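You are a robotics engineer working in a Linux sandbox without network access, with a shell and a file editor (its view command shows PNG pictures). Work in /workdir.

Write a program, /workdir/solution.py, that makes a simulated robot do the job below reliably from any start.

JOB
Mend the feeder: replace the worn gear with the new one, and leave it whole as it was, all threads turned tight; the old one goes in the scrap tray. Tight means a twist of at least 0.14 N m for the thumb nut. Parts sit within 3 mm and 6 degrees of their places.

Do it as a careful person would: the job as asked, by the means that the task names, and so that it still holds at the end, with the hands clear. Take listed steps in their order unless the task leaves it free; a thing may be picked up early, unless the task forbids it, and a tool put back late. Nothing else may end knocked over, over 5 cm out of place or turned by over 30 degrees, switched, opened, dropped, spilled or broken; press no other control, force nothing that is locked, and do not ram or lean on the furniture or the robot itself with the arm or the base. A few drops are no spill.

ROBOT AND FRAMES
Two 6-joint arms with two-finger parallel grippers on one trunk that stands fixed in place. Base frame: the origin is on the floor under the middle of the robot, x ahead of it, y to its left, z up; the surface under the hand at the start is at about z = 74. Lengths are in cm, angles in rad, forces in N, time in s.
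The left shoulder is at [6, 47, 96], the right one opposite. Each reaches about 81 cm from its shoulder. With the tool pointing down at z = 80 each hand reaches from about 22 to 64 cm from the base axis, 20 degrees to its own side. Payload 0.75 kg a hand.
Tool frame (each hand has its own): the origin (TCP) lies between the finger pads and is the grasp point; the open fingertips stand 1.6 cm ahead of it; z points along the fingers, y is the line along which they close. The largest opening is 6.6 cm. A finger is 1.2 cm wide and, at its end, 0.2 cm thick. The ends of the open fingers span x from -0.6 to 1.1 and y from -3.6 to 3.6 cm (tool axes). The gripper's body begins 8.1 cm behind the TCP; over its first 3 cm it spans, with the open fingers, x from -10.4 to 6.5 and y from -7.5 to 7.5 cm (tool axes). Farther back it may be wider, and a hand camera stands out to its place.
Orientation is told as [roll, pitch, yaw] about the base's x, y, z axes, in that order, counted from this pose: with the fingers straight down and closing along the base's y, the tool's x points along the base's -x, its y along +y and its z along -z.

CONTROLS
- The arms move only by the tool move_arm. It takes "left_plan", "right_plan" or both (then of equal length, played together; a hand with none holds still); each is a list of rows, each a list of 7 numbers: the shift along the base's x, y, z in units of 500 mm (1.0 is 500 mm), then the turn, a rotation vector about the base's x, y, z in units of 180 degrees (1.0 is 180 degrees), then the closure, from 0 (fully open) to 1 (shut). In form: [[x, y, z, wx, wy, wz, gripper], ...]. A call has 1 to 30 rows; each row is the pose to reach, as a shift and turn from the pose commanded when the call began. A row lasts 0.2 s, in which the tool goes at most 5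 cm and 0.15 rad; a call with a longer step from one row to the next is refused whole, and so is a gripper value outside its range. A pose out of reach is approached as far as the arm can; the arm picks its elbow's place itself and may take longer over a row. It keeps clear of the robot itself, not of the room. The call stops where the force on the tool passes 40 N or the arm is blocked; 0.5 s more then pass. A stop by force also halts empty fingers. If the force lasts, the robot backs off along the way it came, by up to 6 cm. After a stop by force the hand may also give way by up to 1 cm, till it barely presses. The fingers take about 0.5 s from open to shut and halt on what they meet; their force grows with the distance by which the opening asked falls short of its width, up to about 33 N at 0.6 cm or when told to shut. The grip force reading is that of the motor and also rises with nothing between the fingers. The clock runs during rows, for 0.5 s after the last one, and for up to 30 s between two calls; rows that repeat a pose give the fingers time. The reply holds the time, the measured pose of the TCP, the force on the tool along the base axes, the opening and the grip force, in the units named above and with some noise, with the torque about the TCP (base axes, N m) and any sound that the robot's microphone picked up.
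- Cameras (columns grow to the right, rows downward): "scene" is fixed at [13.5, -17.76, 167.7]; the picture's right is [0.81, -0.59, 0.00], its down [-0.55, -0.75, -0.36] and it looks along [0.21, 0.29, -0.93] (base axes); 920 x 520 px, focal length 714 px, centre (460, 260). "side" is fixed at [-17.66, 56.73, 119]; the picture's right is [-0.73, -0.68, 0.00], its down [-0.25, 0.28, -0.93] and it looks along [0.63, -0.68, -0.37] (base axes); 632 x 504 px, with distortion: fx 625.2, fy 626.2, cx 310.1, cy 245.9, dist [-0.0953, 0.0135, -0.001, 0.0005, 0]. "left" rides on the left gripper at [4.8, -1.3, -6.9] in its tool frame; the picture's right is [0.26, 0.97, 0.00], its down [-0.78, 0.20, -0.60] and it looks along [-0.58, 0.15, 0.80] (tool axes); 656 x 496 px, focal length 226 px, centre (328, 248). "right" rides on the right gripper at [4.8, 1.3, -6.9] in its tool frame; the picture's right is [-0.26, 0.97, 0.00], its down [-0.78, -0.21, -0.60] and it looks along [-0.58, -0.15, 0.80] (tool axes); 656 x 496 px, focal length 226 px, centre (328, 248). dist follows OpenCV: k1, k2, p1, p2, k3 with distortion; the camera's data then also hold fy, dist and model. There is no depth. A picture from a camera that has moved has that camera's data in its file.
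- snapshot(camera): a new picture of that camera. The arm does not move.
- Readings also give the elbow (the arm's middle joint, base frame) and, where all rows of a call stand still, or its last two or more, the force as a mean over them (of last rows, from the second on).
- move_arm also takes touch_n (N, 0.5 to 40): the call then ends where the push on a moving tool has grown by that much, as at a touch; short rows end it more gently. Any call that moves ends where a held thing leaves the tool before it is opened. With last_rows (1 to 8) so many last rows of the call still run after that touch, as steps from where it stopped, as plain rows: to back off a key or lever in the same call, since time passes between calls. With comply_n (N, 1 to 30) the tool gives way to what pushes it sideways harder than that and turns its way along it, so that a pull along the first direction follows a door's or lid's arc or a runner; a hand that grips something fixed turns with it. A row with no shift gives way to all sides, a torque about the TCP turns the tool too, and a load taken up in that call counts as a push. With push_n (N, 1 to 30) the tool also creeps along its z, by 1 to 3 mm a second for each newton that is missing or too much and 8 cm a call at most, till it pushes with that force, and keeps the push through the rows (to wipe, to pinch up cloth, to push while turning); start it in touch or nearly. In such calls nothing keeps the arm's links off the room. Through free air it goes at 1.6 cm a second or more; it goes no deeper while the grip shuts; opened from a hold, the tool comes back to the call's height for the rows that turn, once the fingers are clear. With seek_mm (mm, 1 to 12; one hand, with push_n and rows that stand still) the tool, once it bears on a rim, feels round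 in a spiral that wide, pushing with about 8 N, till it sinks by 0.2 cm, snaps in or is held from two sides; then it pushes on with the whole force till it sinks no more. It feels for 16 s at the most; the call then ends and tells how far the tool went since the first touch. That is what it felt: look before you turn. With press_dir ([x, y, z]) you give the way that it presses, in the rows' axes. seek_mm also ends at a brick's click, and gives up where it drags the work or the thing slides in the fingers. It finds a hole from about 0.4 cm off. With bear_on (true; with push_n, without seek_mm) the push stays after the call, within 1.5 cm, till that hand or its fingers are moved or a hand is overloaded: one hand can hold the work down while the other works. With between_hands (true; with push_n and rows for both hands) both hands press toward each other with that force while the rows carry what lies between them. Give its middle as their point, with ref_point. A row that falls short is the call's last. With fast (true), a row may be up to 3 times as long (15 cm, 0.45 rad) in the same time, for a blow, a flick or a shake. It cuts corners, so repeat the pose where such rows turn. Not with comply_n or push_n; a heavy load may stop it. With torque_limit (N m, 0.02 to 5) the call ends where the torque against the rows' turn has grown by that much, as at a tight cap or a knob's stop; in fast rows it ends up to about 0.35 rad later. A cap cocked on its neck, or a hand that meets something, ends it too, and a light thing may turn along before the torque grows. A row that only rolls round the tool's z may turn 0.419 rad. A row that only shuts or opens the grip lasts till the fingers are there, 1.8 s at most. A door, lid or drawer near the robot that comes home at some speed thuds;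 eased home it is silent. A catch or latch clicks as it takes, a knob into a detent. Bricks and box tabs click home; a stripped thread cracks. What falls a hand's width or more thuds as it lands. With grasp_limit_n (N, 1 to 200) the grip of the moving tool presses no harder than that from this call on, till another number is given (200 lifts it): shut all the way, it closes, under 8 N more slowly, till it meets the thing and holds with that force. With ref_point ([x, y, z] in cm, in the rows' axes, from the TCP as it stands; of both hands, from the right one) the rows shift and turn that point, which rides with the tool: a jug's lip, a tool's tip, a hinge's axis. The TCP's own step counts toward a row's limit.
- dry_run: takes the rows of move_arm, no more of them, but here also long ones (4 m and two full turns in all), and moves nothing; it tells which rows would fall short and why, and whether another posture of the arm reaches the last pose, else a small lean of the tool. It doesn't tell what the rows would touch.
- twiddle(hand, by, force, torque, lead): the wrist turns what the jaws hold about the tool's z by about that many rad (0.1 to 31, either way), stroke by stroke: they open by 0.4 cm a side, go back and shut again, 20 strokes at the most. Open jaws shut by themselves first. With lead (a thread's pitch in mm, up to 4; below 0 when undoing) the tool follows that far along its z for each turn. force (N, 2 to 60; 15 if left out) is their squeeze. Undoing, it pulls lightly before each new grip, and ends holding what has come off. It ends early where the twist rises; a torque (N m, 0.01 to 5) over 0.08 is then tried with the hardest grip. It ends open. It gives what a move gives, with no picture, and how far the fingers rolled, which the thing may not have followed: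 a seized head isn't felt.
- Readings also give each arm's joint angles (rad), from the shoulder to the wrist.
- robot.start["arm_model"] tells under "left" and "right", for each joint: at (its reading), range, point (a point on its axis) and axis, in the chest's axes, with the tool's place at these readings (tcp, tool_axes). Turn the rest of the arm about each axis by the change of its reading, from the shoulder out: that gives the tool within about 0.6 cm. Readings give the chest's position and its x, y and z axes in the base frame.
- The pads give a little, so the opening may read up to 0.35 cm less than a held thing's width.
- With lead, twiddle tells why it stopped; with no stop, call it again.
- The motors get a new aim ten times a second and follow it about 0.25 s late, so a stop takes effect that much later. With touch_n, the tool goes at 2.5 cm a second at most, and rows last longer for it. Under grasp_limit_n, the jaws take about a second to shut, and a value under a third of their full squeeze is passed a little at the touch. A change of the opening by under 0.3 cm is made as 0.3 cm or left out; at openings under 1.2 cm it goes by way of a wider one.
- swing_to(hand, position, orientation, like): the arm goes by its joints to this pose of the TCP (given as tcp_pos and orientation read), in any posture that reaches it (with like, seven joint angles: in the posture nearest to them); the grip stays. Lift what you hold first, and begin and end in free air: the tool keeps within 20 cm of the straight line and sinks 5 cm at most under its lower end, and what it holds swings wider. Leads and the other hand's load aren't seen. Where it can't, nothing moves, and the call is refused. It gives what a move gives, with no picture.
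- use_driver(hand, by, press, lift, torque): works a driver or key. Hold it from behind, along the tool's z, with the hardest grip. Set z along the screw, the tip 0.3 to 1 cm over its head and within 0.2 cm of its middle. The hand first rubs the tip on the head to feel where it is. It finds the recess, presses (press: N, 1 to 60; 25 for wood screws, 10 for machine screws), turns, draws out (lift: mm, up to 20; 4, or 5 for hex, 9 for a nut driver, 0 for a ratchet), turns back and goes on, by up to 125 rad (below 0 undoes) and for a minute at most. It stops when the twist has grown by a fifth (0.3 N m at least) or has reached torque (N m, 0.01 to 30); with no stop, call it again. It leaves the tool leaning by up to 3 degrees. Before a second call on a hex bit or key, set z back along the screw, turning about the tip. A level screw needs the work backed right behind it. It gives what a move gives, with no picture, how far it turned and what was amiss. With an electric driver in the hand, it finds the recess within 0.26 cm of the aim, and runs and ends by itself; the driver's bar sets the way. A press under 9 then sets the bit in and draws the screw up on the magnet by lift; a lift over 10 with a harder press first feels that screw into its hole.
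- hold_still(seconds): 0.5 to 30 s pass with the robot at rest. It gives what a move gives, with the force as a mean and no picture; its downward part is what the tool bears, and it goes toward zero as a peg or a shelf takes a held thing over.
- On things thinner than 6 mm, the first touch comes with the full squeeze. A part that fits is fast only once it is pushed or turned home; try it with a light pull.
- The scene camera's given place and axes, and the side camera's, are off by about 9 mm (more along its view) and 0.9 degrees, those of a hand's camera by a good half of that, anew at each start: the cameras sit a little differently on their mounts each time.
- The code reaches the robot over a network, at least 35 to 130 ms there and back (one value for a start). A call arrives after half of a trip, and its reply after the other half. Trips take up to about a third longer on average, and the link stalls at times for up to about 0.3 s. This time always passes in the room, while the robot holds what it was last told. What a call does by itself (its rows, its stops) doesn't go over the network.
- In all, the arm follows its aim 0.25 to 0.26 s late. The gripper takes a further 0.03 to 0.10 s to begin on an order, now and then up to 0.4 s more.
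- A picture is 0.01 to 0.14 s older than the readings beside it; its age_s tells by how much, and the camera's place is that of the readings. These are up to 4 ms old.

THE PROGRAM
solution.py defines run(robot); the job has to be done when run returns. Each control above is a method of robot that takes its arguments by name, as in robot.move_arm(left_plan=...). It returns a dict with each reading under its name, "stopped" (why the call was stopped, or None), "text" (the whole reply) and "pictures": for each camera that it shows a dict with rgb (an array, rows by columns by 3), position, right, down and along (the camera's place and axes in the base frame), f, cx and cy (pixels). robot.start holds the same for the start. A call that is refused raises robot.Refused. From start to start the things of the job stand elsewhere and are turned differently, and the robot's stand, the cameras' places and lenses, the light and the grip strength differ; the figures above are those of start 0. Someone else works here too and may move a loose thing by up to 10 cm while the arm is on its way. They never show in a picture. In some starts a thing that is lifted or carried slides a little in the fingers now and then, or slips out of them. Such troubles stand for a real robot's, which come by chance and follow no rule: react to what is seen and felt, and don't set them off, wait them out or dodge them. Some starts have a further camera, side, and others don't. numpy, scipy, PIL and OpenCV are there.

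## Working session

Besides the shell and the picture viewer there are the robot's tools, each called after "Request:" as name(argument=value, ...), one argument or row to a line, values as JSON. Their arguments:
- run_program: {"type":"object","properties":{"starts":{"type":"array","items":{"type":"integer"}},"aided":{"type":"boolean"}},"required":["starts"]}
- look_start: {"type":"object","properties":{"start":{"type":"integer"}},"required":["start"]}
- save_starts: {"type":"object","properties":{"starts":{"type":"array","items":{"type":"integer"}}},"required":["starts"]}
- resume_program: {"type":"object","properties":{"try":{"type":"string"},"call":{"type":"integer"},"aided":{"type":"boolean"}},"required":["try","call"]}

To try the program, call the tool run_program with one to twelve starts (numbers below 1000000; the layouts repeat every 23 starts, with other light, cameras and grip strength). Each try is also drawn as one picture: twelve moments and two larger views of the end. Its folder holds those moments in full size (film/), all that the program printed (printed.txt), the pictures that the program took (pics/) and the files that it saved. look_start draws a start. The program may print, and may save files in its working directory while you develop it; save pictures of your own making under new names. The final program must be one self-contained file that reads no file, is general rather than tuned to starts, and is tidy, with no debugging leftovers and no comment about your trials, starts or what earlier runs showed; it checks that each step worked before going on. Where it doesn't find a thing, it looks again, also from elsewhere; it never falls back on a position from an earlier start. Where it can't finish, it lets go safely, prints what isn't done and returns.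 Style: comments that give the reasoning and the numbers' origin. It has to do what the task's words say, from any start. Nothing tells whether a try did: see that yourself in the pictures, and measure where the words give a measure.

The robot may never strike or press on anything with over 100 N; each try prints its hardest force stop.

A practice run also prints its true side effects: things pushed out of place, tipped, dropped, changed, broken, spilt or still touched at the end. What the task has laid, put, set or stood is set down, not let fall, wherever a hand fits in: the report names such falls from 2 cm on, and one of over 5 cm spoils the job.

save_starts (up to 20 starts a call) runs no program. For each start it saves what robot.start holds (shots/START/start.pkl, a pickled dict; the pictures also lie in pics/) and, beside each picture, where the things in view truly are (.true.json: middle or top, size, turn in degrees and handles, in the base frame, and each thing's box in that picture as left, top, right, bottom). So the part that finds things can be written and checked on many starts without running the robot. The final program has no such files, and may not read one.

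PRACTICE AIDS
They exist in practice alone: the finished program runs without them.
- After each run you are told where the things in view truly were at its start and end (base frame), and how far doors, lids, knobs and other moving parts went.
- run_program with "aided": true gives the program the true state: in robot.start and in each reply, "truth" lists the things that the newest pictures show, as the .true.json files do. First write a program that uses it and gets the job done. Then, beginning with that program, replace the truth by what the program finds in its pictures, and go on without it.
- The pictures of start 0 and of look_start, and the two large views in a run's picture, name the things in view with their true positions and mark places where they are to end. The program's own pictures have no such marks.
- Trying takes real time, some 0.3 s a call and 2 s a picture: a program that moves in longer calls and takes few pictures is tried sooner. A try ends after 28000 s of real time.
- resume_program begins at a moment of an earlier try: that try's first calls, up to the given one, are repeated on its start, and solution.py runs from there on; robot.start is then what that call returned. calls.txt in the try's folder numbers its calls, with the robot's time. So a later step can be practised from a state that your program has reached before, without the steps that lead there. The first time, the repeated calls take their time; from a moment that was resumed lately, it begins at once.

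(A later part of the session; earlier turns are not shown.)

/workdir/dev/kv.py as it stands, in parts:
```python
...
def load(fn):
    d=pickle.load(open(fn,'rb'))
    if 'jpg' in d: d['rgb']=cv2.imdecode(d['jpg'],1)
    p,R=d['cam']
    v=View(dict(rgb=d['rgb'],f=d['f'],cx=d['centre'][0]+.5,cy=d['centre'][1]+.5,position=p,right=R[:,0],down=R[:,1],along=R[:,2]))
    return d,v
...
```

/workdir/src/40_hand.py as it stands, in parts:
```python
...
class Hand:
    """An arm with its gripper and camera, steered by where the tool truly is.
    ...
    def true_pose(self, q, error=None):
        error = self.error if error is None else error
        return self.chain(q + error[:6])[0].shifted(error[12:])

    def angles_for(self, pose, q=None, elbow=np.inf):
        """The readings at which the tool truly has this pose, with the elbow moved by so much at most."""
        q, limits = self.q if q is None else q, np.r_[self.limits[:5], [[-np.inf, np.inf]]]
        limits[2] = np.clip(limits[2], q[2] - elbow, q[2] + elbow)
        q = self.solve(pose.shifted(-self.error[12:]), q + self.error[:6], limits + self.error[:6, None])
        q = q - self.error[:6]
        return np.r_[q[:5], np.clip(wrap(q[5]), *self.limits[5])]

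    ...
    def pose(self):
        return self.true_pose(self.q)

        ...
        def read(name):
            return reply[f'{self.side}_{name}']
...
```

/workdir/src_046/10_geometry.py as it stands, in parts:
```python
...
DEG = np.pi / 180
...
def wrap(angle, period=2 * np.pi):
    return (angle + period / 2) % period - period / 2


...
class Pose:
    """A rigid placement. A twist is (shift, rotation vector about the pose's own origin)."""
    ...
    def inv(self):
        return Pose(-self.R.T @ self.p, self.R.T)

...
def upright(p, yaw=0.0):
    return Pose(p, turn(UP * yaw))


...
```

```bash
cd /workdir && grep -v '   step\|   way\|screw #\|PIC' runs/051_start2049/log.txt | cut -c1-190 | head -70; echo ------; grep -v '   way\|screw #' runs/050_start2055/log.txt | cut -c1-200 | grep -n 'DRY\|MOVE\|MISHAP\|held\|put_on\|stance\|felt' | head -60
```

```text
feeder 0.79 [41.7  15.55 74.  ] -0.41
sight tray ['0.91 [ -6.4  -10.44]', '0.91 [ -6.4  -10.44]']
sight new ['0.80 [-7.57  9.93]', '0.38 [-2.93  8.98]', '0.27 [-8.77  5.44]', '0.09 [-8.13 23.03]', '0.02 [-14.58  25.06]']
      TRUE new [ -2.   -13.     5.01] est-true [-5.67 23.01 -4.61] yaw -57.00 tilt 0 est tilt 0.00
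fingers left 1.00 90 [ 0.53 -0.34 -0.84  0.    0.   -0.  ]
fixed left 60 0.86 160 [-0.55 -0.08 -0.21] [ 0.97 -3.22  1.15]
fingers left 1.00 81 [-0.01 -0.    0.05 -0.   -0.   -0.  ]
fixed left 6 0.84 145 [0.35 0.08 0.05] [0.04 1.1  0.37]
WORKER left [('left', np.float64(49.3), True), ('right', np.float64(72.0), False)]
MOVE find wheel #10
gone []
sight wheel ['0.98 [ 2.25 13.47]', '0.80 [ 2.25 13.47]', '0.79 [ 2.77 13.12]', '0.53 [ 2.65 13.25]', '0.36 [-6.7  13.93]']
      TRUE wheel [ 2.1 13.3 -0. ] est-true [0.15 0.17 0.  ] yaw -90.00 tilt 0 est tilt 0.00
MOVE find worn #13
gone []
sight worn ['1.10 [ -6.13 -10.74]', '1.10 [ -6.13 -10.73]', '0.93 [ -6.13 -10.73]', '0.93 [ -6.13 -10.74]', '0.26 [-7.93 19.25]']
      TRUE worn [ -6.1  -10.5    0.41] est-true [-0.14 -0.06 -0.01] yaw -91.00 tilt 0 est tilt 0.00
MOVE find nut #14
gone []
sight nut ['0.71 [-19.57   7.01]', '0.69 [-19.67   6.7 ]', '0.55 [-18.75   6.77]', '0.54 [-18.73   6.77]', '0.53 [-3.12  9.1 ]']
      TRUE nut [-18.5    6.6    0.01] est-true [-0.55  0.2  -0.01] yaw -176.00 tilt 0 est tilt 0.00
MOVE put on nut #15
DRY [22.65 22.09 76.1 ] yaw -90.41 lean 0.00 left hand would fall short: row 9 (row 9: the arm would meet the robot's body; short by 4.5 cm and 0.0 rad; no clear posture reaches the last pos
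DRY [22.71 22.1  76.1 ] yaw -75.41 lean 0.00 left hand would fall short: row 9 (row 9: the arm would meet the robot's body; short by 5.1 cm and 0.0 rad; no clear posture reaches the last pos
DRY [22.58 22.1  76.1 ] yaw -105.41 lean 0.00 left hand would fall short: row 9 (row 9: the arm would meet the robot's body; short by 5.3 cm and 0.0 rad; no clear posture reaches the last po
DRY [22.77 22.12 76.1 ] yaw -60.41 lean 0.00 left hand would fall short: row 9 (row 9: the arm would meet the robot's body; short by 5.2 cm and 0.0 rad; no clear posture reaches the last pos
DRY [22.52 22.13 76.1 ] yaw -120.41 lean 0.00 left hand would fall short: row 9 (row 9: the arm would meet the robot's body; short by 5.4 cm and 0.0 rad; no clear posture reaches the last po
DRY [22.83 22.16 76.1 ] yaw -45.41 lean 0.00 left hand would fall short: row 9 (row 9: the arm would meet the robot's body; short by 4.6 cm and 0.0 rad; no clear posture reaches the last pos
DRY [22.47 22.17 76.1 ] yaw -135.41 lean 0.00 left hand would fall short: row 9 (row 9: the arm would meet the robot's body; short by 5.3 cm and 0.0 rad; no clear posture reaches the last po
DRY [22.43 22.22 76.1 ] yaw -150.41 lean 0.00 left hand would fall short: row 9 (row 9: the arm would meet the robot's body; short by 4.6 cm and 0.0 rad; no clear posture reaches the last po
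DRY [22.87 22.22 76.1 ] yaw -30.41 lean 0.00 left hand would fall short: row 9 (row 9: the arm would meet the robot's body; short by 3.9 cm and 0.0 rad; no clear posture reaches the last pos
DRY [22.89 22.28 76.1 ] yaw -15.41 lean 0.00 left hand would fall short: row 9 (row 9: the arm would meet the robot's body; short by 1.1 cm and 0.0 rad; no clear posture reaches the last pos
DRY [22.41 22.28 76.1 ] yaw -165.41 lean 0.00 left hand would fall short: row 9 (row 9: the arm would meet the robot's body; short by 3.1 cm and 0.0 rad; no clear posture reaches the last po
DRY [22.9  22.34 76.1 ] yaw -0.41 lean 0.00 left hand would fall short: row 9 (row 9: the arm would meet the robot's body; short by 1.1 cm and 0.0 rad; no clear posture reaches the last pose
DRY [22.4  22.34 76.1 ] yaw 179.59 lean 0.00 left hand would fall short: row 8, 9 (row 8: joint 6 at its end (1 is at the shoulder); short by 0.9 cm and 1.117 rad; another posture of the arm
stance nut yaw 179.59 lean 0.00 to axis 0.00 room 2.81 cost 1.57
fixed left 11 0.00 0 [-0.11 -0.02 -0.22] [ 0.27  0.76 -0.2 ]
spot nut 1.55 tilt 0.00 [-18.32   6.96  -0.06] moved [ 0.73  0.16 -0.06]
      TRUE nut [-18.5    6.6    0.01] est-true [ 0.18  0.36 -0.07] yaw -176.00 tilt 0 est tilt 0.00
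DRY [23.13 22.5  76.04] yaw 179.59 lean 0.00 every row is in reach
fixed left 12 0.00 0 [-0.84 -0.4  -1.72] [ 2.27  6.17 -2.55]
spot nut 1.51 tilt 0.00 [-18.27   6.88  -0.17] moved [ 0.05 -0.07 -0.11]
      TRUE nut [-18.5    6.6    0.01] est-true [ 0.23  0.28 -0.18] yaw -176.00 tilt 0 est tilt 0.00
DRY [23.18 22.43 75.93] yaw 179.59 lean 0.00 every row is in reach
shut #49 p [-18.5    7.     0.31] off [0.02 0.12] lean [-0.8  0.2] B 3.0 F [-2  3] tw -0.01 w 2.08 q2 2.33 lead [-3 -4 -4  8 -7 -7]
fixed left 8 0.99 270 [-0.07 -0.2   0.32] [0.62 1.31 0.24]
held nut 0.92 54 [ 0.21  0.02 -0.27 -0.24  0.5  19.53] | 0.92 54 [ 0.21  0.02 -0.27 -0.24  0.5  19.55]
      TRUE nut [-0.4  -2.8  11.11] est-true [ 0.11 -0.04 -0.17] yaw -86.00 tilt 2 est tilt 0.59
fixed left 6 0.91 284 [ 0.    0.03 -0.07] [0.27 0.5  0.11]
held nut 0.97 57 [ 0.02 -0.01 -0.01 -0.03  0.77  0.8 ] | 0.97 57 [ 0.02 -0.01 -0.01 -0.03  0.77  0.8 ]
      TRUE nut [-0.2  -3.4   9.91] est-true [ 0.1  -0.01 -0.04] yaw -66.00 tilt 2 est tilt 0.62
fixed left 15 0.95 302 [ 0.03 -0.   -0.02] [0.24 0.1  0.04]
held nut 0.98 58 [-0.03  0.    0.05  0.08  1.1  -1.28] | 0.98 58 [-0.03  0.    0.05  0.08  1.11 -1.26]
      TRUE nut [ 0.   -3.3   8.51] est-true [ 0.07 -0.06 -0.15] yaw -63.00 tilt 0 est tilt 1.18
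put_on nut aside 0.11 over -0.14
open #72 p [ 0.22 -3.7   8.63] off  lean [-0.8  0.3] B -0.6 F [0 1] tw -0.00 w 3.25 q2 1.36 lead [  1 -21 -12  -1   0   2]
fixed left 6 0.99 281 [ 0.    0.01 -0.02] [-0.01  0.52  0.03]
sits nut 1.51 42 [-0.01 -0.01  0.04]
      TRUE nut [ 0.   -3.3   8.51] est-true [-0.03 -0.01  0.03] yaw -63.00 tilt 0 est tilt 0.19
MOVE fasten nut #77
fixed left 6 0.99 247 [ 0.01 -0.03  0.04] [-0.05 -0.17 -0.07]
fixed left 6 0.97 276 [0.02 0.01 0.01] [0.06 0.06 0.03]
shut #96 p [ 0.04 -3.26  8.3 ] off [0.06 0.04] lean [ 0. -0.] B 1.3 F [-2  2] tw 0.03 w 2.08 q2 1.38 lead [ 1 -9 -5 -3  3  3]
shut #130 p [ 0.05 -3.26  8.49] off [0.07 0.04] lean [0.3 0.4] B 1.0 F [-1  1] tw 0.12 w 2.05 q2 1.38 lead [  3 -12 -12   1   1   1]
shut #164 p [ 0.02 -3.27  8.47] off [0.05 0.03] lean [0.8 0.6] B 1.9 F [-3  3] tw -0.04 w 2.01 q2 1.37 lead [  2 -13  -9   1  -2  -2]
shut #197 p [ 0.05 -3.28  8.43] off [0.07 0.02] lean [0.8 0.8] B 2.1 F [0 0] tw 0.03 w 2.05 q2 1.37 lead [  1 -13  -9   2  -1   2]
shut #233 p [ 0.04 -3.33  8.41] off [ 0.07 -0.03] lean [0.9 1. ] B 0.7 F [-2  2] tw -0.11 w 2.08 q2 1.37 lead [  5 -13  -8   0   1   2]
shut #271 p [ 0.06 -3.3   8.46] off [0.08 0.  ] lean [0.6 0.6] B 0.5 F [-2  2] tw 0.07 w 2.05 q2 1.37 lead [  6 -12  -9   2   4   0]
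shut #307 p [ 0.05 -3.32  8.47] off [ 0.07 -0.02] lean [0.8 0.9] B 0.7 F [1 0] tw -0.00 w 2.05 q2 1.38 lead [  1 -14 -10   4   1   0]
fixed left 11 0.97 254 [ 0.02 -0.03 -0.01] [-0.02  0.18 -0.03]
------
13:MOVE find cover #10
18:MOVE find wheel #13
23:MOVE find new #14
28:MOVE find worn #15
33:MOVE find nut #16
38:MOVE put on new #17
39:DRY [20.44 -0.86 76.81] yaw -179.52 lean 4.00 right hand would fall short: row 8, 9 (row 8: joint 6 at its end (1 is at the shoulder); short by 1.8 cm and 1.309 rad; another posture of the arm reaches
40:stance new yaw -179.52 lean 4.00 to axis 4.00 room 0.98 cost 5.32
45:DRY [19.99 -0.59 76.86] yaw -179.52 lean 4.00 every row is in reach
55:DRY [19.92 -0.52 76.82] yaw -179.52 lean 4.00 every row is in reach
69:held new 0.92 66 [-0.04 -0.01 -0.11 -0.41 -0.4   0.01] | 0.92 66 [-0.03 -0.01 -0.12 -0.41 -0.38  0.  ]
71:PIC k011_new_put_on
77:held new 0.90 63 [-0.01  0.01 -0.   -0.07 -0.47 -0.03] | 0.92 65 [-0.01  0.01 -0.01 -0.09 -0.55 -0.03]
79:PIC k012_new_put_on
100:held new 0.61 33 [-0.2   0.    0.36  0.53  1.04 -0.02] | 0.60 36 [-0.08  0.03  0.22  1.    2.02 -0.11]
103:put_on new aside 0.51 over 1.04
119:held new 0.49 34 [ 0.06 -0.02  0.03  0.35  1.7  -0.06] | 0.66 51 [ 0.53 -0.04  0.17  1.32  3.61 -0.19]
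121:PIC k014_new_put_on
141:held new 0.82 60 [-0.16 -0.02  0.17 -0.18 -0.61  0.01] | 0.81 59 [-0.16 -0.02  0.17 -0.18 -0.61  0.01]
144:put_on new aside 0.13 over 3.91
146:felt #107 p [ 0.13 -0.36  8.73] off  lean [-15.6   3.9] B 9.6 F [ 1 -1] tw -0.07 w 1.44 q2 0.60 lead [  -8   63 -141   17   88  -31]
148:held new 0.51 38 [ 0.1   0.03 -0.48  0.32 -1.26 -0.05] | 0.63 36 [-0.44 -0.04  0.3  -0.99  0.2   0.12]
151:put_on new aside 0.86 over 3.49
161:held new 0.69 42 [-0.23 -0.05  0.32 -0.79 -2.26  0.09] | 0.77 46 [-0.26 -0.05  0.34 -0.86 -2.6   0.1 ]
163:PIC k017_new_put_on
179:held new 0.80 48 [-0.09 -0.03  0.14 -0.11 -0.51 -0.02] | 0.80 48 [-0.09 -0.03  0.14 -0.1  -0.54 -0.02]
182:put_on new aside 0.08 over 3.57
183:NOTE 135 right stopped in row 2 (right hand): it sank and bears again, or is held from two sides; the commanded pose is now the measured one ['the right tool went since the first touch: [0.0, -0.54, -
184:felt #135 p [ 0.04 -0.5   6.78] off  lean [-5.2 -5.7] B 8.4 F [1 3] tw 0.01 w 1.46 q2 0.74 lead [0 0 0 0 0 0]
186:held new 0.68 43 [ 0.1   0.03 -0.64  0.89 -7.46  0.05] | 0.72 48 [ 0.45  0.07 -0.96  1.32 -3.11 -0.02]
189:put_on new aside 0.12 over 2.72
198:MISHAP the new gear does not go on #146
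199:MOVE get clear of new #146
205:MOVE lay down new #152
208:held new 0.94 66 [ 0.07  0.03 -0.21  0.53 -1.13 -0.01] | 0.94 66 [ 0.07  0.03 -0.21  0.54 -1.14 -0.01]
227:MOVE put on new #169
228:stance new yaw -89.48 lean 0.00 to axis 0.00 room 2.44 cost 0.00
252:held new 0.96 71 [ 0.05 -0.04  0.08  0.01  1.12  0.08] | 0.90 66 [ 0.05 -0.03  0.09 -0.21  1.06  0.07]
254:PIC k024_new_put_on
261:held new 0.88 65 [-0.01 -0.01  0.03  0.08  0.05  0.02] | 0.86 65 [-0.02  0.    0.03 -0.23  0.02  0.05]
263:PIC k025_new_put_on
293:held new 0.81 43 [-0.01  0.01 -0.05 -0.16 -0.69 -0.02] | 0.93 53 [ 0.08  0.   -0.12  0.53  0.69 -0.04]
296:put_on new aside 0.05 over 0.03
303:PIC k027_new_put_on
306:MOVE put on cover #233
307:stance cover yaw -89.70 lean 0.00 to axis 0.00 room 3.23 cost 0.00
332:held cover 1.00 217 [ 0.07  0.   -0.07 -0.32  0.44  0.04] | 1.00 217 [ 0.07  0.   -0.07 -0.31  0.44  0.04]
334:PIC k030_cover_put_on
341:held cover 0.94 205 [ 0.02  0.01 -0.02 -0.53  0.19  0.04] | 0.94 205 [ 0.02  0.01 -0.02 -0.53  0.19  0.04]
343:PIC k031_cover_put_on
363:held cover 0.97 195 [-0.02 -0.01  0.02  0.69  1.2  -0.05] | 0.97 195 [-0.02 -0.01  0.02  0.69  1.2  -0.05]
366:put_on cover aside 0.02 over 0.07
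373:PIC k033_cover_put_on
376:MOVE put on nut #288
377:stance nut yaw -89.48 lean 0.00 to axis 0.00 room 2.23 cost 0.00
407:held nut 0.97 61 [ 0.07  0.   -0.08  0.18 -0.66  3.59] | 0.97 61 [ 0.08  0.   -0.09  0.17 -0.67  3.56]
409:PIC k036_nut_put_on
416:held nut 0.97 61 [-0.01 -0.   -0.01  0.19 -0.6  -0.26] | 0.98 62 [-0.01 -0.   -0.01  0.1  -0.64  0.44]
418:PIC k037_nut_put_on
426:held nut 0.98 62 [ 0.01 -0.    0.01  0.07 -0.61  0.6 ] | 0.98 62 [ 0.01 -0.01  0.01  0.2  -0.6   0.39]
```

```bash
cd /workdir && sed -n 56,150p runs/050_start2055/log.txt | grep -v '   way' | cut -c1-170
```

```text
   step #29 p [-21.4   -0.29   3.13] off [-0.11  0.05] lean [ 4.6 -1. ] B 2.8 F [-1  0] tw -0.05 w 2.98 q2 1.45 lead [ 3 -8 -3 -4 -2  1]
fixed right 11 0.00 0 [-2.24  1.29 -5.34] [-0.79 19.85  5.11]
PIC k010_new_pick_up
spot new 1.48 tilt 0.00 [-21.13  -0.28   0.01] moved [-0.07  0.07 -0.04]
      TRUE new [-20.8   -0.5    0.01] est-true [-0.33  0.22  0.  ] yaw -103.00 tilt 0 est tilt 0.00
DRY [19.92 -0.52 76.82] yaw -179.52 lean 4.00 every row is in reach
   step #32 p [-21.42  -0.39   2.68] off [-0.06 -0.11] lean [ 4.6 -0.7] B 1.8 F [-1 -3] tw -0.03 w 2.98 q2 1.45 lead [  3 -11  -3  -4  -6   0]
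   step #33 p [-21.21  -0.16   2.57] off [0.15 0.12] lean [ 4.1 -1.2] B 2.2 F [-1  1] tw -0.05 w 2.98 q2 1.45 lead [ 3 -8 -1  1 -2  0]
   step #34 p [-21.32  -0.24   2.3 ] off [0.05 0.04] lean [ 4.3 -1.1] B 3.2 F [0 0] tw -0.01 w 2.98 q2 1.46 lead [ 3 -6 -3  1  0 -1]
   step #35 p [-21.33  -0.22   1.98] off [0.04 0.06] lean [ 4.3 -1.1] B 2.8 F [1 0] tw 0.01 w 2.98 q2 1.46 lead [ 3 -7 -3  2  2 -3]
   step #36 p [-21.41  -0.3    1.59] off [-0.04 -0.02] lean [ 4.4 -0.9] B 2.3 F [-1 -1] tw -0.07 w 2.98 q2 1.46 lead [ 2 -8 -4  1  3 -1]
   step #37 p [-21.43  -0.4    1.29] off [-0.07 -0.12] lean [ 4.6 -0.7] B 2.7 F [ 0 -1] tw -0.03 w 2.98 q2 1.46 lead [ 3 -8 -3 -1 -5  1]
   step #38 p [-21.45  -0.47   1.13] off [-0.09 -0.19] lean [ 4.6 -0.5] B 2.1 F [-2 -5] tw -0.03 w 2.98 q2 1.46 lead [  3 -10  -5  -1  -7   1]
   step #39 p [-21.32  -0.39   1.12] off [ 0.04 -0.11] lean [ 4.3 -0.7] B 3.1 F [-1 -4] tw 0.05 w 2.98 q2 1.46 lead [  3 -10  -5   3  -6   0]
shut #40 p [-21.29  -0.31   1.17] off [ 0.07 -0.02] lean [ 4.3 -0.8] B 4.7 F [-1 -5] tw -0.02 w 1.46 q2 1.45 lead [  3 -10  -3   3  -7   0]
   step #41 p [-21.21  -0.31   0.17] off [-0.08 -0.02] lean [ 0.1 -0.8] B -5.5 F [1 6] tw 0.01 w 1.46 q2 1.46 lead [  2 -38  -4   0  -2   0]
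   step #42 p [-21.2   -0.27   0.62] off [-0.07  0.02] lean [ 0.  -0.9] B -4.4 F [3 8] tw -0.03 w 1.46 q2 1.45 lead [  2 -38  -3   0  -2   1]
   step #43 p [-21.15  -0.12   0.91] off [-0.02  0.17] lean [-0.1 -1.3] B -4.4 F [2 8] tw -0.04 w 1.46 q2 1.45 lead [  2 -36  -4  -3   4   1]
fixed right 9 0.95 208 [-0.09 -0.04  0.12] [-1.3  -1.1  -0.12]
held new 0.92 66 [-0.04 -0.01 -0.11 -0.41 -0.4   0.01] | 0.92 66 [-0.03 -0.01 -0.12 -0.41 -0.38  0.  ]
      TRUE new [ 0.2   0.2  11.91] est-true [-0.12 -0.06  0.04] yaw -11.00 tilt 5 est tilt 4.50
PIC k011_new_put_on
   step #47 p [ 0.15  0.16 11.49] off [0.15 0.16] lean [-2.6 -3.6] B 1.2 F [-1 -1] tw 0.08 w 1.46 q2 0.45 lead [-2 -7 -9  2  4  1]
   step #48 p [-0.03  0.07 11.  ] off [-0.03  0.07] lean [-2.  -3.2] B 1.9 F [-2 -4] tw -0.02 w 1.46 q2 0.46 lead [ -2  -9 -13  -3   6   1]
   step #49 p [-0.14 -0.05 10.53] off [-0.14 -0.05] lean [-1.5 -2.7] B 2.1 F [-8 -9] tw -0.07 w 1.46 q2 0.46 lead [ -2 -13  -9  -5   0   2]
   step #50 p [-0.09 -0.12 10.37] off [-0.09 -0.12] lean [-1.6 -2.4] B 2.8 F [-7 -9] tw -0.06 w 1.46 q2 0.45 lead [ -2 -15  -6  -3  -7   3]
fixed right 6 0.91 222 [-0.07  0.01  0.04] [-0.36 -0.24  0.04]
held new 0.90 63 [-0.01  0.01 -0.   -0.07 -0.47 -0.03] | 0.92 65 [-0.01  0.01 -0.01 -0.09 -0.55 -0.03]
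      TRUE new [ 0.   -0.2  10.31] est-true [-0.08 -0.05  0.01] yaw -12.00 tilt 3 est tilt 2.60
PIC k012_new_put_on
   step #52 p [ 0.19  0.07 10.1 ] off [0.19 0.07] lean [-2.2 -2.6] B 0.2 F [2 4] tw 0.01 w 1.46 q2 0.46 lead [ -2 -14  -6   1   0   2]
   step #53 p [ 0.14 -0.03  9.88] off [ 0.14 -0.03] lean [-2.  -2.4] B 1.8 F [1 2] tw 0.11 w 1.46 q2 0.46 lead [ -1 -10 -11   3   3  -1]
   step #54 p [-0.   -0.02  9.66] off [-0.   -0.02] lean [-1.7 -2.4] B 0.5 F [3 4] tw -0.05 w 1.46 q2 0.47 lead [ -1  -7 -22   1  11  -1]
   step #55 p [-0.03 -0.04  9.35] off [-0.03 -0.04] lean [-1.5 -2.4] B 2.5 F [-2 -3] tw -0.02 w 1.46 q2 0.49 lead [ -1  -4 -30   0  15   0]
   step #56 p [0.02 0.01 9.35] off [0.02 0.01] lean [-1.7 -2.5] B 1.6 F [1 0] tw -0.01 w 1.46 q2 0.49 lead [ -1   0 -30   1  14   1]
   step #57 p [-0.03 -0.04  9.01] off [-0.03 -0.04] lean [-1.4 -2.2] B 1.8 F [ -8 -11] tw -0.01 w 1.46 q2 0.48 lead [ -1  -7 -19   1   5   0]
   step #58 p [-0.04 -0.03  8.76] off [-0.04 -0.03] lean [-1.4 -2.1] B 2.1 F [-5 -7] tw -0.01 w 1.46 q2 0.48 lead [ -1  -8 -16   1   3   0]
   step #59 p [-0.03 -0.    8.72] off [-0.03 -0.  ] lean [-1.4 -2.2] B 2.1 F [0 0] tw -0.02 w 1.46 q2 0.48 lead [ -1  -4 -17   0   2   0]
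   step #60 p [-0.02  0.02  8.47] off [-0.02  0.02] lean [-1.4 -2.2] B 2.4 F [-1  0] tw -0.03 w 1.46 q2 0.48 lead [ -1  -4 -18  -1   2  -1]
   step #61 p [-0.03  0.03  8.06] off [-0.03  0.03] lean [-1.2 -2.1] B 2.6 F [-6 -7] tw -0.01 w 1.46 q2 0.48 lead [ -1 -10 -12  -4   0   0]
   step #62 p [-0.03  0.03  8.01] off [-0.03  0.03] lean [-1.2 -2. ] B 4.6 F [-10 -12] tw -0.01 w 1.46 q2 0.48 lead [-1 -8 -8 -4 -4  2]
   step #63 p [-0.04  0.02  8.01] off [-0.04  0.02] lean [-1.2 -2. ] B 5.2 F [-5 -5] tw -0.04 w 1.46 q2 0.48 lead [-1 -4 -8 -5 -7  2]
   step #64 p [-0.03  0.03  7.85] off [-0.03  0.03] lean [-1.3 -2. ] B 6.0 F [-2  0] tw -0.02 w 1.46 q2 0.48 lead [ -2  -1 -11  -4  -5   1]
   step #65 p [-0.01  0.02  7.57] off [-0.01  0.02] lean [-1.3 -2. ] B 5.4 F [0 0] tw 0.00 w 1.46 q2 0.49 lead [ -2   1 -16  -5  -1   1]
   step #66 p [-0.02  0.02  7.1 ] off [-0.02  0.02] lean [-1.3 -2. ] B 5.5 F [1 3] tw 0.00 w 1.46 q2 0.51 lead [ -2   5 -32  -6  12   2]
   step #67 p [-0.02  0.05  6.83] off [-0.02  0.05] lean [-1.3 -2.1] B 3.3 F [0 0] tw -0.03 w 1.46 q2 0.52 lead [ -2   9 -40  -7  20   1]
   step #68 p [-0.02  0.05  6.25] off [-0.02  0.05] lean [-1.1 -1.5] B 1.7 F [ -9 -11] tw -0.12 w 1.46 q2 0.48 lead [ -3 -17   0  -6  -4   3]
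   step #69 p [ 0.14 -0.04  6.32] off [ 0.14 -0.04] lean [-8.8  3.9] B 4.5 F [-2 -4] tw 0.10 w 1.52 q2 0.49 lead [  8  -2 -11 -14   2   6]
   step #70 p [ 0.23 -0.05  6.41] off [ 0.23 -0.05] lean [-12.7   6.5] B 9.0 F [4 6] tw 0.13 w 1.58 q2 0.48 lead [ 8 -1 -2 -6 -5  7]
fixed right 18 0.90 288 [-0.1  -0.03  0.02] [ 0.42 -0.61 -0.09]
held new 0.61 33 [-0.2   0.    0.36  0.53  1.04 -0.02] | 0.60 36 [-0.08  0.03  0.22  1.    2.02 -0.11]
      TRUE new [0.   0.   6.11] est-true [ 0.14 -0.28 -0.1 ] yaw -12.00 tilt 2 est tilt 13.22
PIC k013_new_off_pin
put_on new aside 0.51 over 1.04
   step #73 p [ 0.3  -0.29  6.09] off [0.   0.02] lean [-12.    5.4] B -6.5 F [-3 -7] tw -0.02 w 1.56 q2 0.47 lead [  2 -42   0  -6   2  -1]
   step #74 p [ 0.27 -0.3   6.4 ] off [-0.03  0.01] lean [-11.7   5.4] B -7.6 F [-3 -8] tw -0.03 w 1.56 q2 0.46 lead [  3 -50  13 -10  -5   3]
   step #75 p [ 0.27 -0.29  6.44] off [-0.03  0.01] lean [-11.7   5.3] B -6.4 F [ 6 10] tw 0.04 w 1.56 q2 0.46 lead [  3 -54   7 -11   3   2]
   step #76 p [ 0.26 -0.31  6.42] off [-0.04 -0.01] lean [-11.9   5.2] B -12.8 F [ 8 13] tw 0.05 w 1.56 q2 0.48 lead [  2 -50 -17 -10  22  -2]
   step #77 p [ 0.27 -0.37  6.66] off [-0.03 -0.06] lean [-11.9   5.4] B -14.9 F [4 5] tw -0.05 w 1.56 q2 0.47 lead [  2 -60  -5  -9  14  -1]
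   step #78 p [ 0.25 -0.38  6.68] off [-0.05 -0.08] lean [-11.9   5.3] B -16.0 F [16 28] tw -0.02 w 1.54 q2 0.48 lead [  2 -60 -19 -10  25  -5]
   step #79 p [ 0.25 -0.36  7.36] off [-0.05 -0.05] lean [-11.9   5.3] B -13.5 F [5 6] tw -0.06 w 1.52 q2 0.46 lead [  2 -67   1 -10   8  -1]
   step #80 p [ 0.24 -0.38  7.4 ] off [-0.06 -0.07] lean [-11.9   5.3] B -16.0 F [17 26] tw 0.03 w 1.52 q2 0.47 lead [  2 -69  -7 -10  15  -4]
   step #81 p [ 0.25 -0.37  7.43] off [-0.05 -0.07] lean [-11.9   5.3] B -18.0 F [15 25] tw -0.08 w 1.52 q2 0.47 lead [  2 -75  -9 -11  18  -4]
   step #82 p [ 0.22 -0.38  7.95] off [-0.07 -0.08] lean [-11.9   5.3] B -12.2 F [6 9] tw -0.03 w 1.56 q2 0.45 lead [  2 -79   1 -11   7   1]
   step #83 p [ 0.33 -0.23 10.31] off [0.04 0.07] lean [-12.9   4.2] B -4.7 F [ 6 10] tw 0.00 w 1.46 q2 0.45 lead [  1 -47   0  -7  -5   0]
   step #84 p [ 0.28 -0.34 10.49] off [-0.02 -0.03] lean [-12.8   4.4] B -4.5 F [3 6] tw -0.03 w 1.46 q2 0.45 lead [  1 -50   2  -7  -8  -1]
   step #85 p [ 0.22 -0.38 10.66] off [-0.08 -0.07] lean [-12.6   4.5] B -4.0 F [1 1] tw -0.08 w 1.46 q2 0.44 lead [  1 -54   9  -9 -17   0]
   step #86 p [ 0.34 -0.31  9.99] off [ 0.34 -0.31] lean [-7.3  0.5] B 2.1 F [-3 -3] tw -0.10 w 1.46 q2 0.46 lead [ -2 -11  -9   2   0  -6]
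fixed right 6 0.93 237 [-0.11  0.03  0.02] [ 0.02 -0.29 -0.04]
held new 0.49 34 [ 0.06 -0.02  0.03  0.35  1.7  -0.06] | 0.66 51 [ 0.53 -0.04  0.17  1.32  3.61 -0.19]
      TRUE new [0.1  0.1  9.51] est-true [0.08 0.02 0.2 ] yaw -15.00 tilt 6 est tilt 6.42
PIC k014_new_put_on
   step #88 p [0.07 0.12 9.52] off [0.07 0.12] lean [-20.8   7.8] B 2.0 F [-4 -8] tw 0.10 w 1.46 q2 0.46 lead [  4 -13  -8 -11   0   3]
   step #89 p [-0.01  0.34 10.72] off [-0.01  0.34] lean [-27.5  10.7] B 0.4 F [-3 -8] tw 0.04 w 1.46 q2 0.47 lead [  1  -9 -21 -11   7   2]
   step #90 p [-0.47  0.3   9.51] off [-0.47  0.3 ] lean [-13.9   3.8] B 2.1 F [-2  0] tw -0.06 w 1.46 q2 0.46 lead [-16 -31   0   3  -7   1]
   step #91 p [-0.47  0.79 10.83] off [-0.47  0.79] lean [-24.6   8.7] B 3.0 F [0 1] tw 0.06 w 1.46 q2 0.46 lead [ -2 -11  -1 -12   2   9]
   step #92 p [-0.31  0.21  9.93] off [-0.31  0.21] lean [-29.3  12.9] B 2.3 F [-2 -4] tw 0.08 w 1.46 q2 0.46 lead [  1 -12  -6 -12  -1   9]
   step #93 p [-0.89  0.48  9.39] off [-0.89  0.48] lean [-14.8   4.7] B 2.1 F [-3 -1] tw -0.08 w 1.46 q2 0.45 lead [-22 -30   7   1  -9   0]
   step #94 p [-0.72  0.63 10.27] off [-0.72  0.63] lean [-24.7   9.3] B 1.1 F [2 4] tw 0.05 w 1.46 q2 0.49 lead [ -1   0 -31 -15  16  -2]
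   step #95 p [-0.87  0.46  9.4 ] off [-0.87  0.46] lean [-12.9   3.5] B 2.1 F [-2  0] tw -0.10 w 1.46 q2 0.46 lead [-20 -28   0   4  -6  -2]
   step #96 p [-0.82  0.59 10.26] off [-0.82  0.59] lean [-23.8   9.2] B 2.8 F [ -6 -15] tw 0.06 w 1.46 q2 0.47 lead [ -2 -12 -16 -13   2   7]
   step #97 p [-0.31  0.25 10.03] off [-0.31  0.25] lean [-28.8  12.5] B 2.1 F [ -6 -15] tw 0.11 w 1.46 q2 0.46 lead [  3 -16  -6 -15  -3  10]
   step #98 p [-0.95  0.46  9.28] off [-0.95  0.46] lean [-14.6   4.6] B 1.3 F [0 6] tw -0.05 w 1.46 q2 0.46 lead [-23 -30  -2  -2  -6  -6]
   step #99 p [-0.65  0.63 10.4 ] off [-0.65  0.63] lean [-24.7   9.5] B 1.1 F [ -6 -13] tw 0.06 w 1.46 q2 0.46 lead [ -1 -16  -7 -13  -1   5]
   step #100 p [-0.22  0.3  10.33] off [-0.22  0.3 ] lean [-29.7  12.6] B 1.7 F [-2 -5] tw 0.05 w 1.46 q2 0.47 lead [  3 -10 -10 -12   3   4]
   step #101 p [-0.8   0.39  9.3 ] off [-0.8   0.39] lean [-14.9   4.8] B 0.8 F [-3  0] tw -0.03 w 1.46 q2 0.46 lead [-20 -30  -2   1  -3   2]
   step #102 p [-0.18  0.08  9.36] off [-0.18  0.08] lean [-23.5  10. ] B 4.8 F [ -5 -13] tw 0.10 w 1.46 q2 0.46 lead [ 7 -9  0 -3 -5 11]
   step #103 p [-0.06  0.05  9.22] off [-0.06  0.05] lean [-27.3  12. ] B 4.5 F [1 1] tw 0.08 w 1.46 q2 0.47 lead [ 6 -4 -8 -2  0  1]
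   step #104 p [-0.03  0.06  9.22] off [-0.03  0.06] lean [-28.1  12.4] B 6.1 F [-1 -1] tw 0.11 w 1.46 q2 0.47 lead [  7   3 -13  -6   2   5]
```

```bash
cd /workdir && ls shots | tr '\n' ' '; ls runs/050_start2055 | head -30; sed -n 1,40p dev/elbow.py; cat dev/x_mid.py; sed -n 60,80p runs/050_start2055/calls.txt | cut -c1-400
```

```text
0 1 10 11 12 13 14 15 16 17 18 19 2 20 21 22 3 4 5 6 7 8 9 calls.txt
film
film.png
k001_scene.pkl
k002_calib.pkl
k003_calib.pkl
k004_scene.pkl
k005_scene.pkl
k006_scene.pkl
k007_scene.pkl
k008_scene.pkl
k009_new_pick_up.pkl
k010_new_pick_up.pkl
k011_new_put_on.pkl
k012_new_put_on.pkl
k013_new_off_pin.pkl
k014_new_put_on.pkl
k015_new_off_pin.pkl
k016_new_off_pin.pkl
k017_new_put_on.pkl
k018_new_off_pin.pkl
k019_new_off_pin.pkl
k020_new_lay_aside.pkl
k021_new_set_down.pkl
k022_new_pick_up.pkl
k023_new_pick_up.pkl
k024_new_put_on.pkl
k025_new_put_on.pkl
k026_new_off_pin.pkl
k027_new_put_on.pkl
import sys,glob,re,numpy as np
rows=[]
for run in sys.argv[1:]:
  for d in sorted(glob.glob(f'runs/{run}_start*')):
    try: L=open(d+'/log.txt').read()
    except: continue
    out=[]
    for key in ('take off nut','fasten nut'):
        m=re.search(r'^MOVE '+key+r'.*?(?=^MOVE|^lay |\Z)',L,re.S|re.M)
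        if not m: continue
        for l in m[0].split('\n'):
            k=re.match(r'\s*(step|shut) #\d+ p \[(.*?)\] off \[(.*?)\] lean \[(.*?)\].*q2 (\S+) lead \[(.*)\]',l)
            if k: out.append((k[1]=='shut',*map(float,k[2].split()),np.hypot(*map(float,k[3].split())),np.hypot(*map(float,k[4].split())),float(k[5]),float(k[6].split()[2])))
    if not out: continue
    a=np.array(out); s=a[a[:,0]==1]
    rows.append((np.median(a[:,6]),d[5:],int(d.split('start')[1])%23,len(a),len(s),np.percentile(a[:,7],[2,50,98]).round(),s[:,3].min(),s[:,3].max(),s[:,4].max().round(2),np.median(s[:,5]).round(1),s[:,5].max().round(1)))
for r in sorted(rows,key=lambda r:r[0]): print(*r)

# dev: take the job up in the middle of an earlier try
import json as _json, glob as _glob
_MID = {2055: ('046_start2055', [], dict(cover=(49.7, -13.8), nut=(28.9, 3.5), wheel=(29.8, -2.4), worn=(35.8, -15.9), new=(26, -6.6))),
        2049: ('046_start2049', ['new', 'cover'], dict(nut=(31, 19), wheel=(42, 27), worn=(34.8, 4.6)))}[_WHICH]
_run = run
def run(robot):
    class Proxy:
        Refused = robot.Refused
        start = dict(robot.start, pictures={s: robot.snapshot(camera=s)['pictures'][s] for s in ('left', 'right')})
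        first = True
        def __getattr__(self, name):
            return getattr(robot, name)
        def snapshot(self, camera):
            r = robot.snapshot(camera=camera)
            if camera == 'scene' and Proxy.first:
                Proxy.first = False
                fn = f'/workdir/runs/{_MID[0]}/pics/003_scene'
                r['pictures']['scene'] = dict(_json.load(open(fn + '.json')), rgb=cv2.imread(fn + '.png')[..., ::-1])
            return r
    for side in ('left', 'right'):
        robot.move_arm(**{side + '_plan': [[0, 0, 0.06 * (i + 1), 0, 0, 0, 0.5] for i in range(4)]})
    Proxy.start = dict(robot.hold_still(seconds=0.5), arm_model=robot.start['arm_model'])
    Proxy.start['pictures'] = {s: robot.snapshot(camera=s)['pictures'][s] for s in ('left', 'right')}
    _choose = Job.choose_worker
    def choose(self):
        self.mounted = list(_MID[1]); self.loose.pop('new', None)
        _J['F0'] = np.array({2055: [41, 0, 74.], 2049: [41, 15, 74.]}[_WHICH])
        for name, xy in _MID[2].items():
            self.last_seen[name] = np.array([*xy, 74.]) + self.feeder.p - _J['F0']
        _choose(self)
    Job.choose_worker = choose
    _run(Proxy())
60 84.8 s move_arm
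61 85.6 s move_arm
62 86.4 s move_arm
63 87.2 s move_arm
64 88.0 s move_arm
65 88.2 s snapshot
66 89.1 s move_arm
67 90.0 s move_arm
68 90.8 s move_arm
69 91.6 s move_arm
70 92.4 s move_arm
71 93.2 s move_arm
72 94.0 s move_arm
73 94.8 s move_arm
74 95.8 s move_arm
75 96.6 s move_arm
76 97.4 s move_arm
77 98.6 s move_arm
78 100.8 s move_arm
79 103.0 s move_arm
80 103.8 s move_arm
```

```bash
cd /workdir && ls shots/8 && cat > dev/j1.py <<'E'
import sys,pickle,glob,numpy as np
src=''.join(open(f).read() for f in sorted(glob.glob('/workdir/src/*.py')))
G=dict(OFFLINE=True,__name__='x'); exec(src,G); globals().update({k:v for k,v in G.items() if not k.startswith('__')})
class R: start=pickle.load(open('/workdir/shots/8/start.pkl','rb'))
h=Hand(R,'right')
for k in ('k012_new_put_on','k013_new_off_pin','k014_new_put_on'):
    d=pickle.load(open(f'/workdir/runs/050_start2055/{k}.pkl','rb'))
    print(k,d['q'],h.limits.T)
d=pickle.load(open('/workdir/runs/050_start2055/k012_new_put_on.pkl','rb'))
h.q=d['q'];h.error=d['error'];h.held='new';h.grip=Pose(*d['grip']);F=Pose(*d['F'])
print('err',h.error)
for z in np.arange(10.3,4,-0.3):
    for spin in (0,np.pi):
        goal=F@upright([0,0,z],spin)@h.grip.inv()
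        if abs(wrap(goal.yaw-h.pose.yaw))<1: break
    q=h.angles_for(goal); P=h.true_pose(q)@h.grip
    print(round(z,1),q,P.p-F.p,P.R[:2,2]/DEG,P.yaw/DEG)
    h.q=q
E
python3 dev/j1.py
```

```text
pics
start.pkl
k012_new_put_on [ 0.95  1.06  0.46 -0.07  1.65  2.54] [[-2.99 -1.76  0.45 -2.99 -1.77 -2.99]
 [ 2.99  1.16  3.05  2.99  2.14  2.99]]
k013_new_off_pin [ 1.04  1.13  0.49 -0.32  1.59  2.64] [[-2.99 -1.76  0.45 -2.99 -1.77 -2.99]
 [ 2.99  1.16  3.05  2.99  2.14  2.99]]
k014_new_put_on [ 0.99  1.06  0.47 -0.19  1.64  2.59] [[-2.99 -1.76  0.45 -2.99 -1.77 -2.99]
 [ 2.99  1.16  3.05  2.99  2.14  2.99]]
err [-0.02 -0.   -0.01  0.04 -0.02 -0.06 -0.35  0.1   0.05  0.01 -0.    0.01 -0.79 -0.34 -0.16]
10.3 [ 0.95  1.07  0.45 -0.07  1.64  2.55] [ 0.09  0.12 10.3 ] [-2.05 -2.71] 0.6730507507959389
10.0 [ 0.95  1.07  0.45 -0.07  1.64  2.55] [ 0.09  0.11 10.  ] [-1.96 -2.59] 0.6638487047665512
9.7 [ 0.95  1.08  0.45 -0.07  1.64  2.55] [0.08 0.11 9.7 ] [-1.86 -2.46] 0.6551097917464103
9.4 [ 0.95  1.08  0.45 -0.07  1.64  2.55] [0.08 0.1  9.4 ] [-1.77 -2.35] 0.6468145834093195
9.1 [ 0.95  1.09  0.45 -0.07  1.63  2.55] [0.07 0.1  9.1 ] [-1.69 -2.23] 0.6389461111900129
8.8 [ 0.95  1.09  0.45 -0.07  1.63  2.55] [0.07 0.09 8.8 ] [-1.6  -2.12] 0.6314879082039936
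8.5 [ 0.95  1.1   0.45 -0.07  1.63  2.55] [0.07 0.09 8.5 ] [-1.52 -2.01] 0.6244240093987545
8.2 [ 0.95  1.1   0.45 -0.07  1.63  2.55] [0.06 0.08 8.2 ] [-1.44 -1.91] 0.6177389515622534
7.9 [ 0.95  1.11  0.45 -0.07  1.62  2.55] [0.06 0.08 7.9 ] [-1.36 -1.81] 0.611417773223837
7.6 [ 0.95  1.11  0.45 -0.07  1.62  2.55] [0.06 0.08 7.6 ] [-1.29 -1.71] 0.6054460144483108
7.3 [ 0.95  1.12  0.45 -0.07  1.62  2.55] [0.05 0.07 7.3 ] [-1.22 -1.61] 0.5998097165234534
7.0 [ 0.95  1.12  0.45 -0.07  1.61  2.55] [0.05 0.07 7.  ] [-1.15 -1.52] 0.5944954215425905
6.7 [ 0.95  1.13  0.45 -0.07  1.61  2.55] [0.05 0.06 6.7 ] [-1.08 -1.44] 0.5894901718847899
6.4 [ 0.95  1.13  0.45 -0.07  1.61  2.55] [0.04 0.06 6.4 ] [-1.02 -1.35] 0.5847815095947283
6.1 [ 0.95  1.14  0.45 -0.07  1.6   2.55] [0.04 0.06 6.1 ] [-0.96 -1.27] 0.5803574756658104
5.8 [ 0.95  1.15  0.45 -0.07  1.6   2.55] [0.04 0.05 5.8 ] [-0.9 -1.2] 0.5762066092306974
5.5 [ 0.95  1.15  0.45 -0.07  1.6   2.55] [0.04 0.05 5.5 ] [-0.85 -1.12] 0.572317946663249
5.2 [ 0.95  1.16  0.45 -0.07  1.59  2.55] [0.03 0.05 5.2 ] [-0.79 -1.05] 0.5686810205972374
4.9 [ 0.95  1.16  0.45 -0.07  1.59  2.55] [0.03 0.04 4.9 ] [-0.74 -0.99] 0.5652858588676392
4.6 [ 0.93  1.16  0.45 -0.01  1.59  2.53] [-0.07  0.18  4.81] [ 2.03 -3.23] 0.37829112221914296
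4.3 [0.92 1.16 0.45 0.01 1.58 2.52] [-0.06  0.35  4.83] [ 2.68 -4.2 ] 0.3276644679826161
4.0 [0.93 1.16 0.45 0.   1.58 2.52] [-0.03  0.48  4.82] [ 2.17 -4.19] 0.33178946483400323
```

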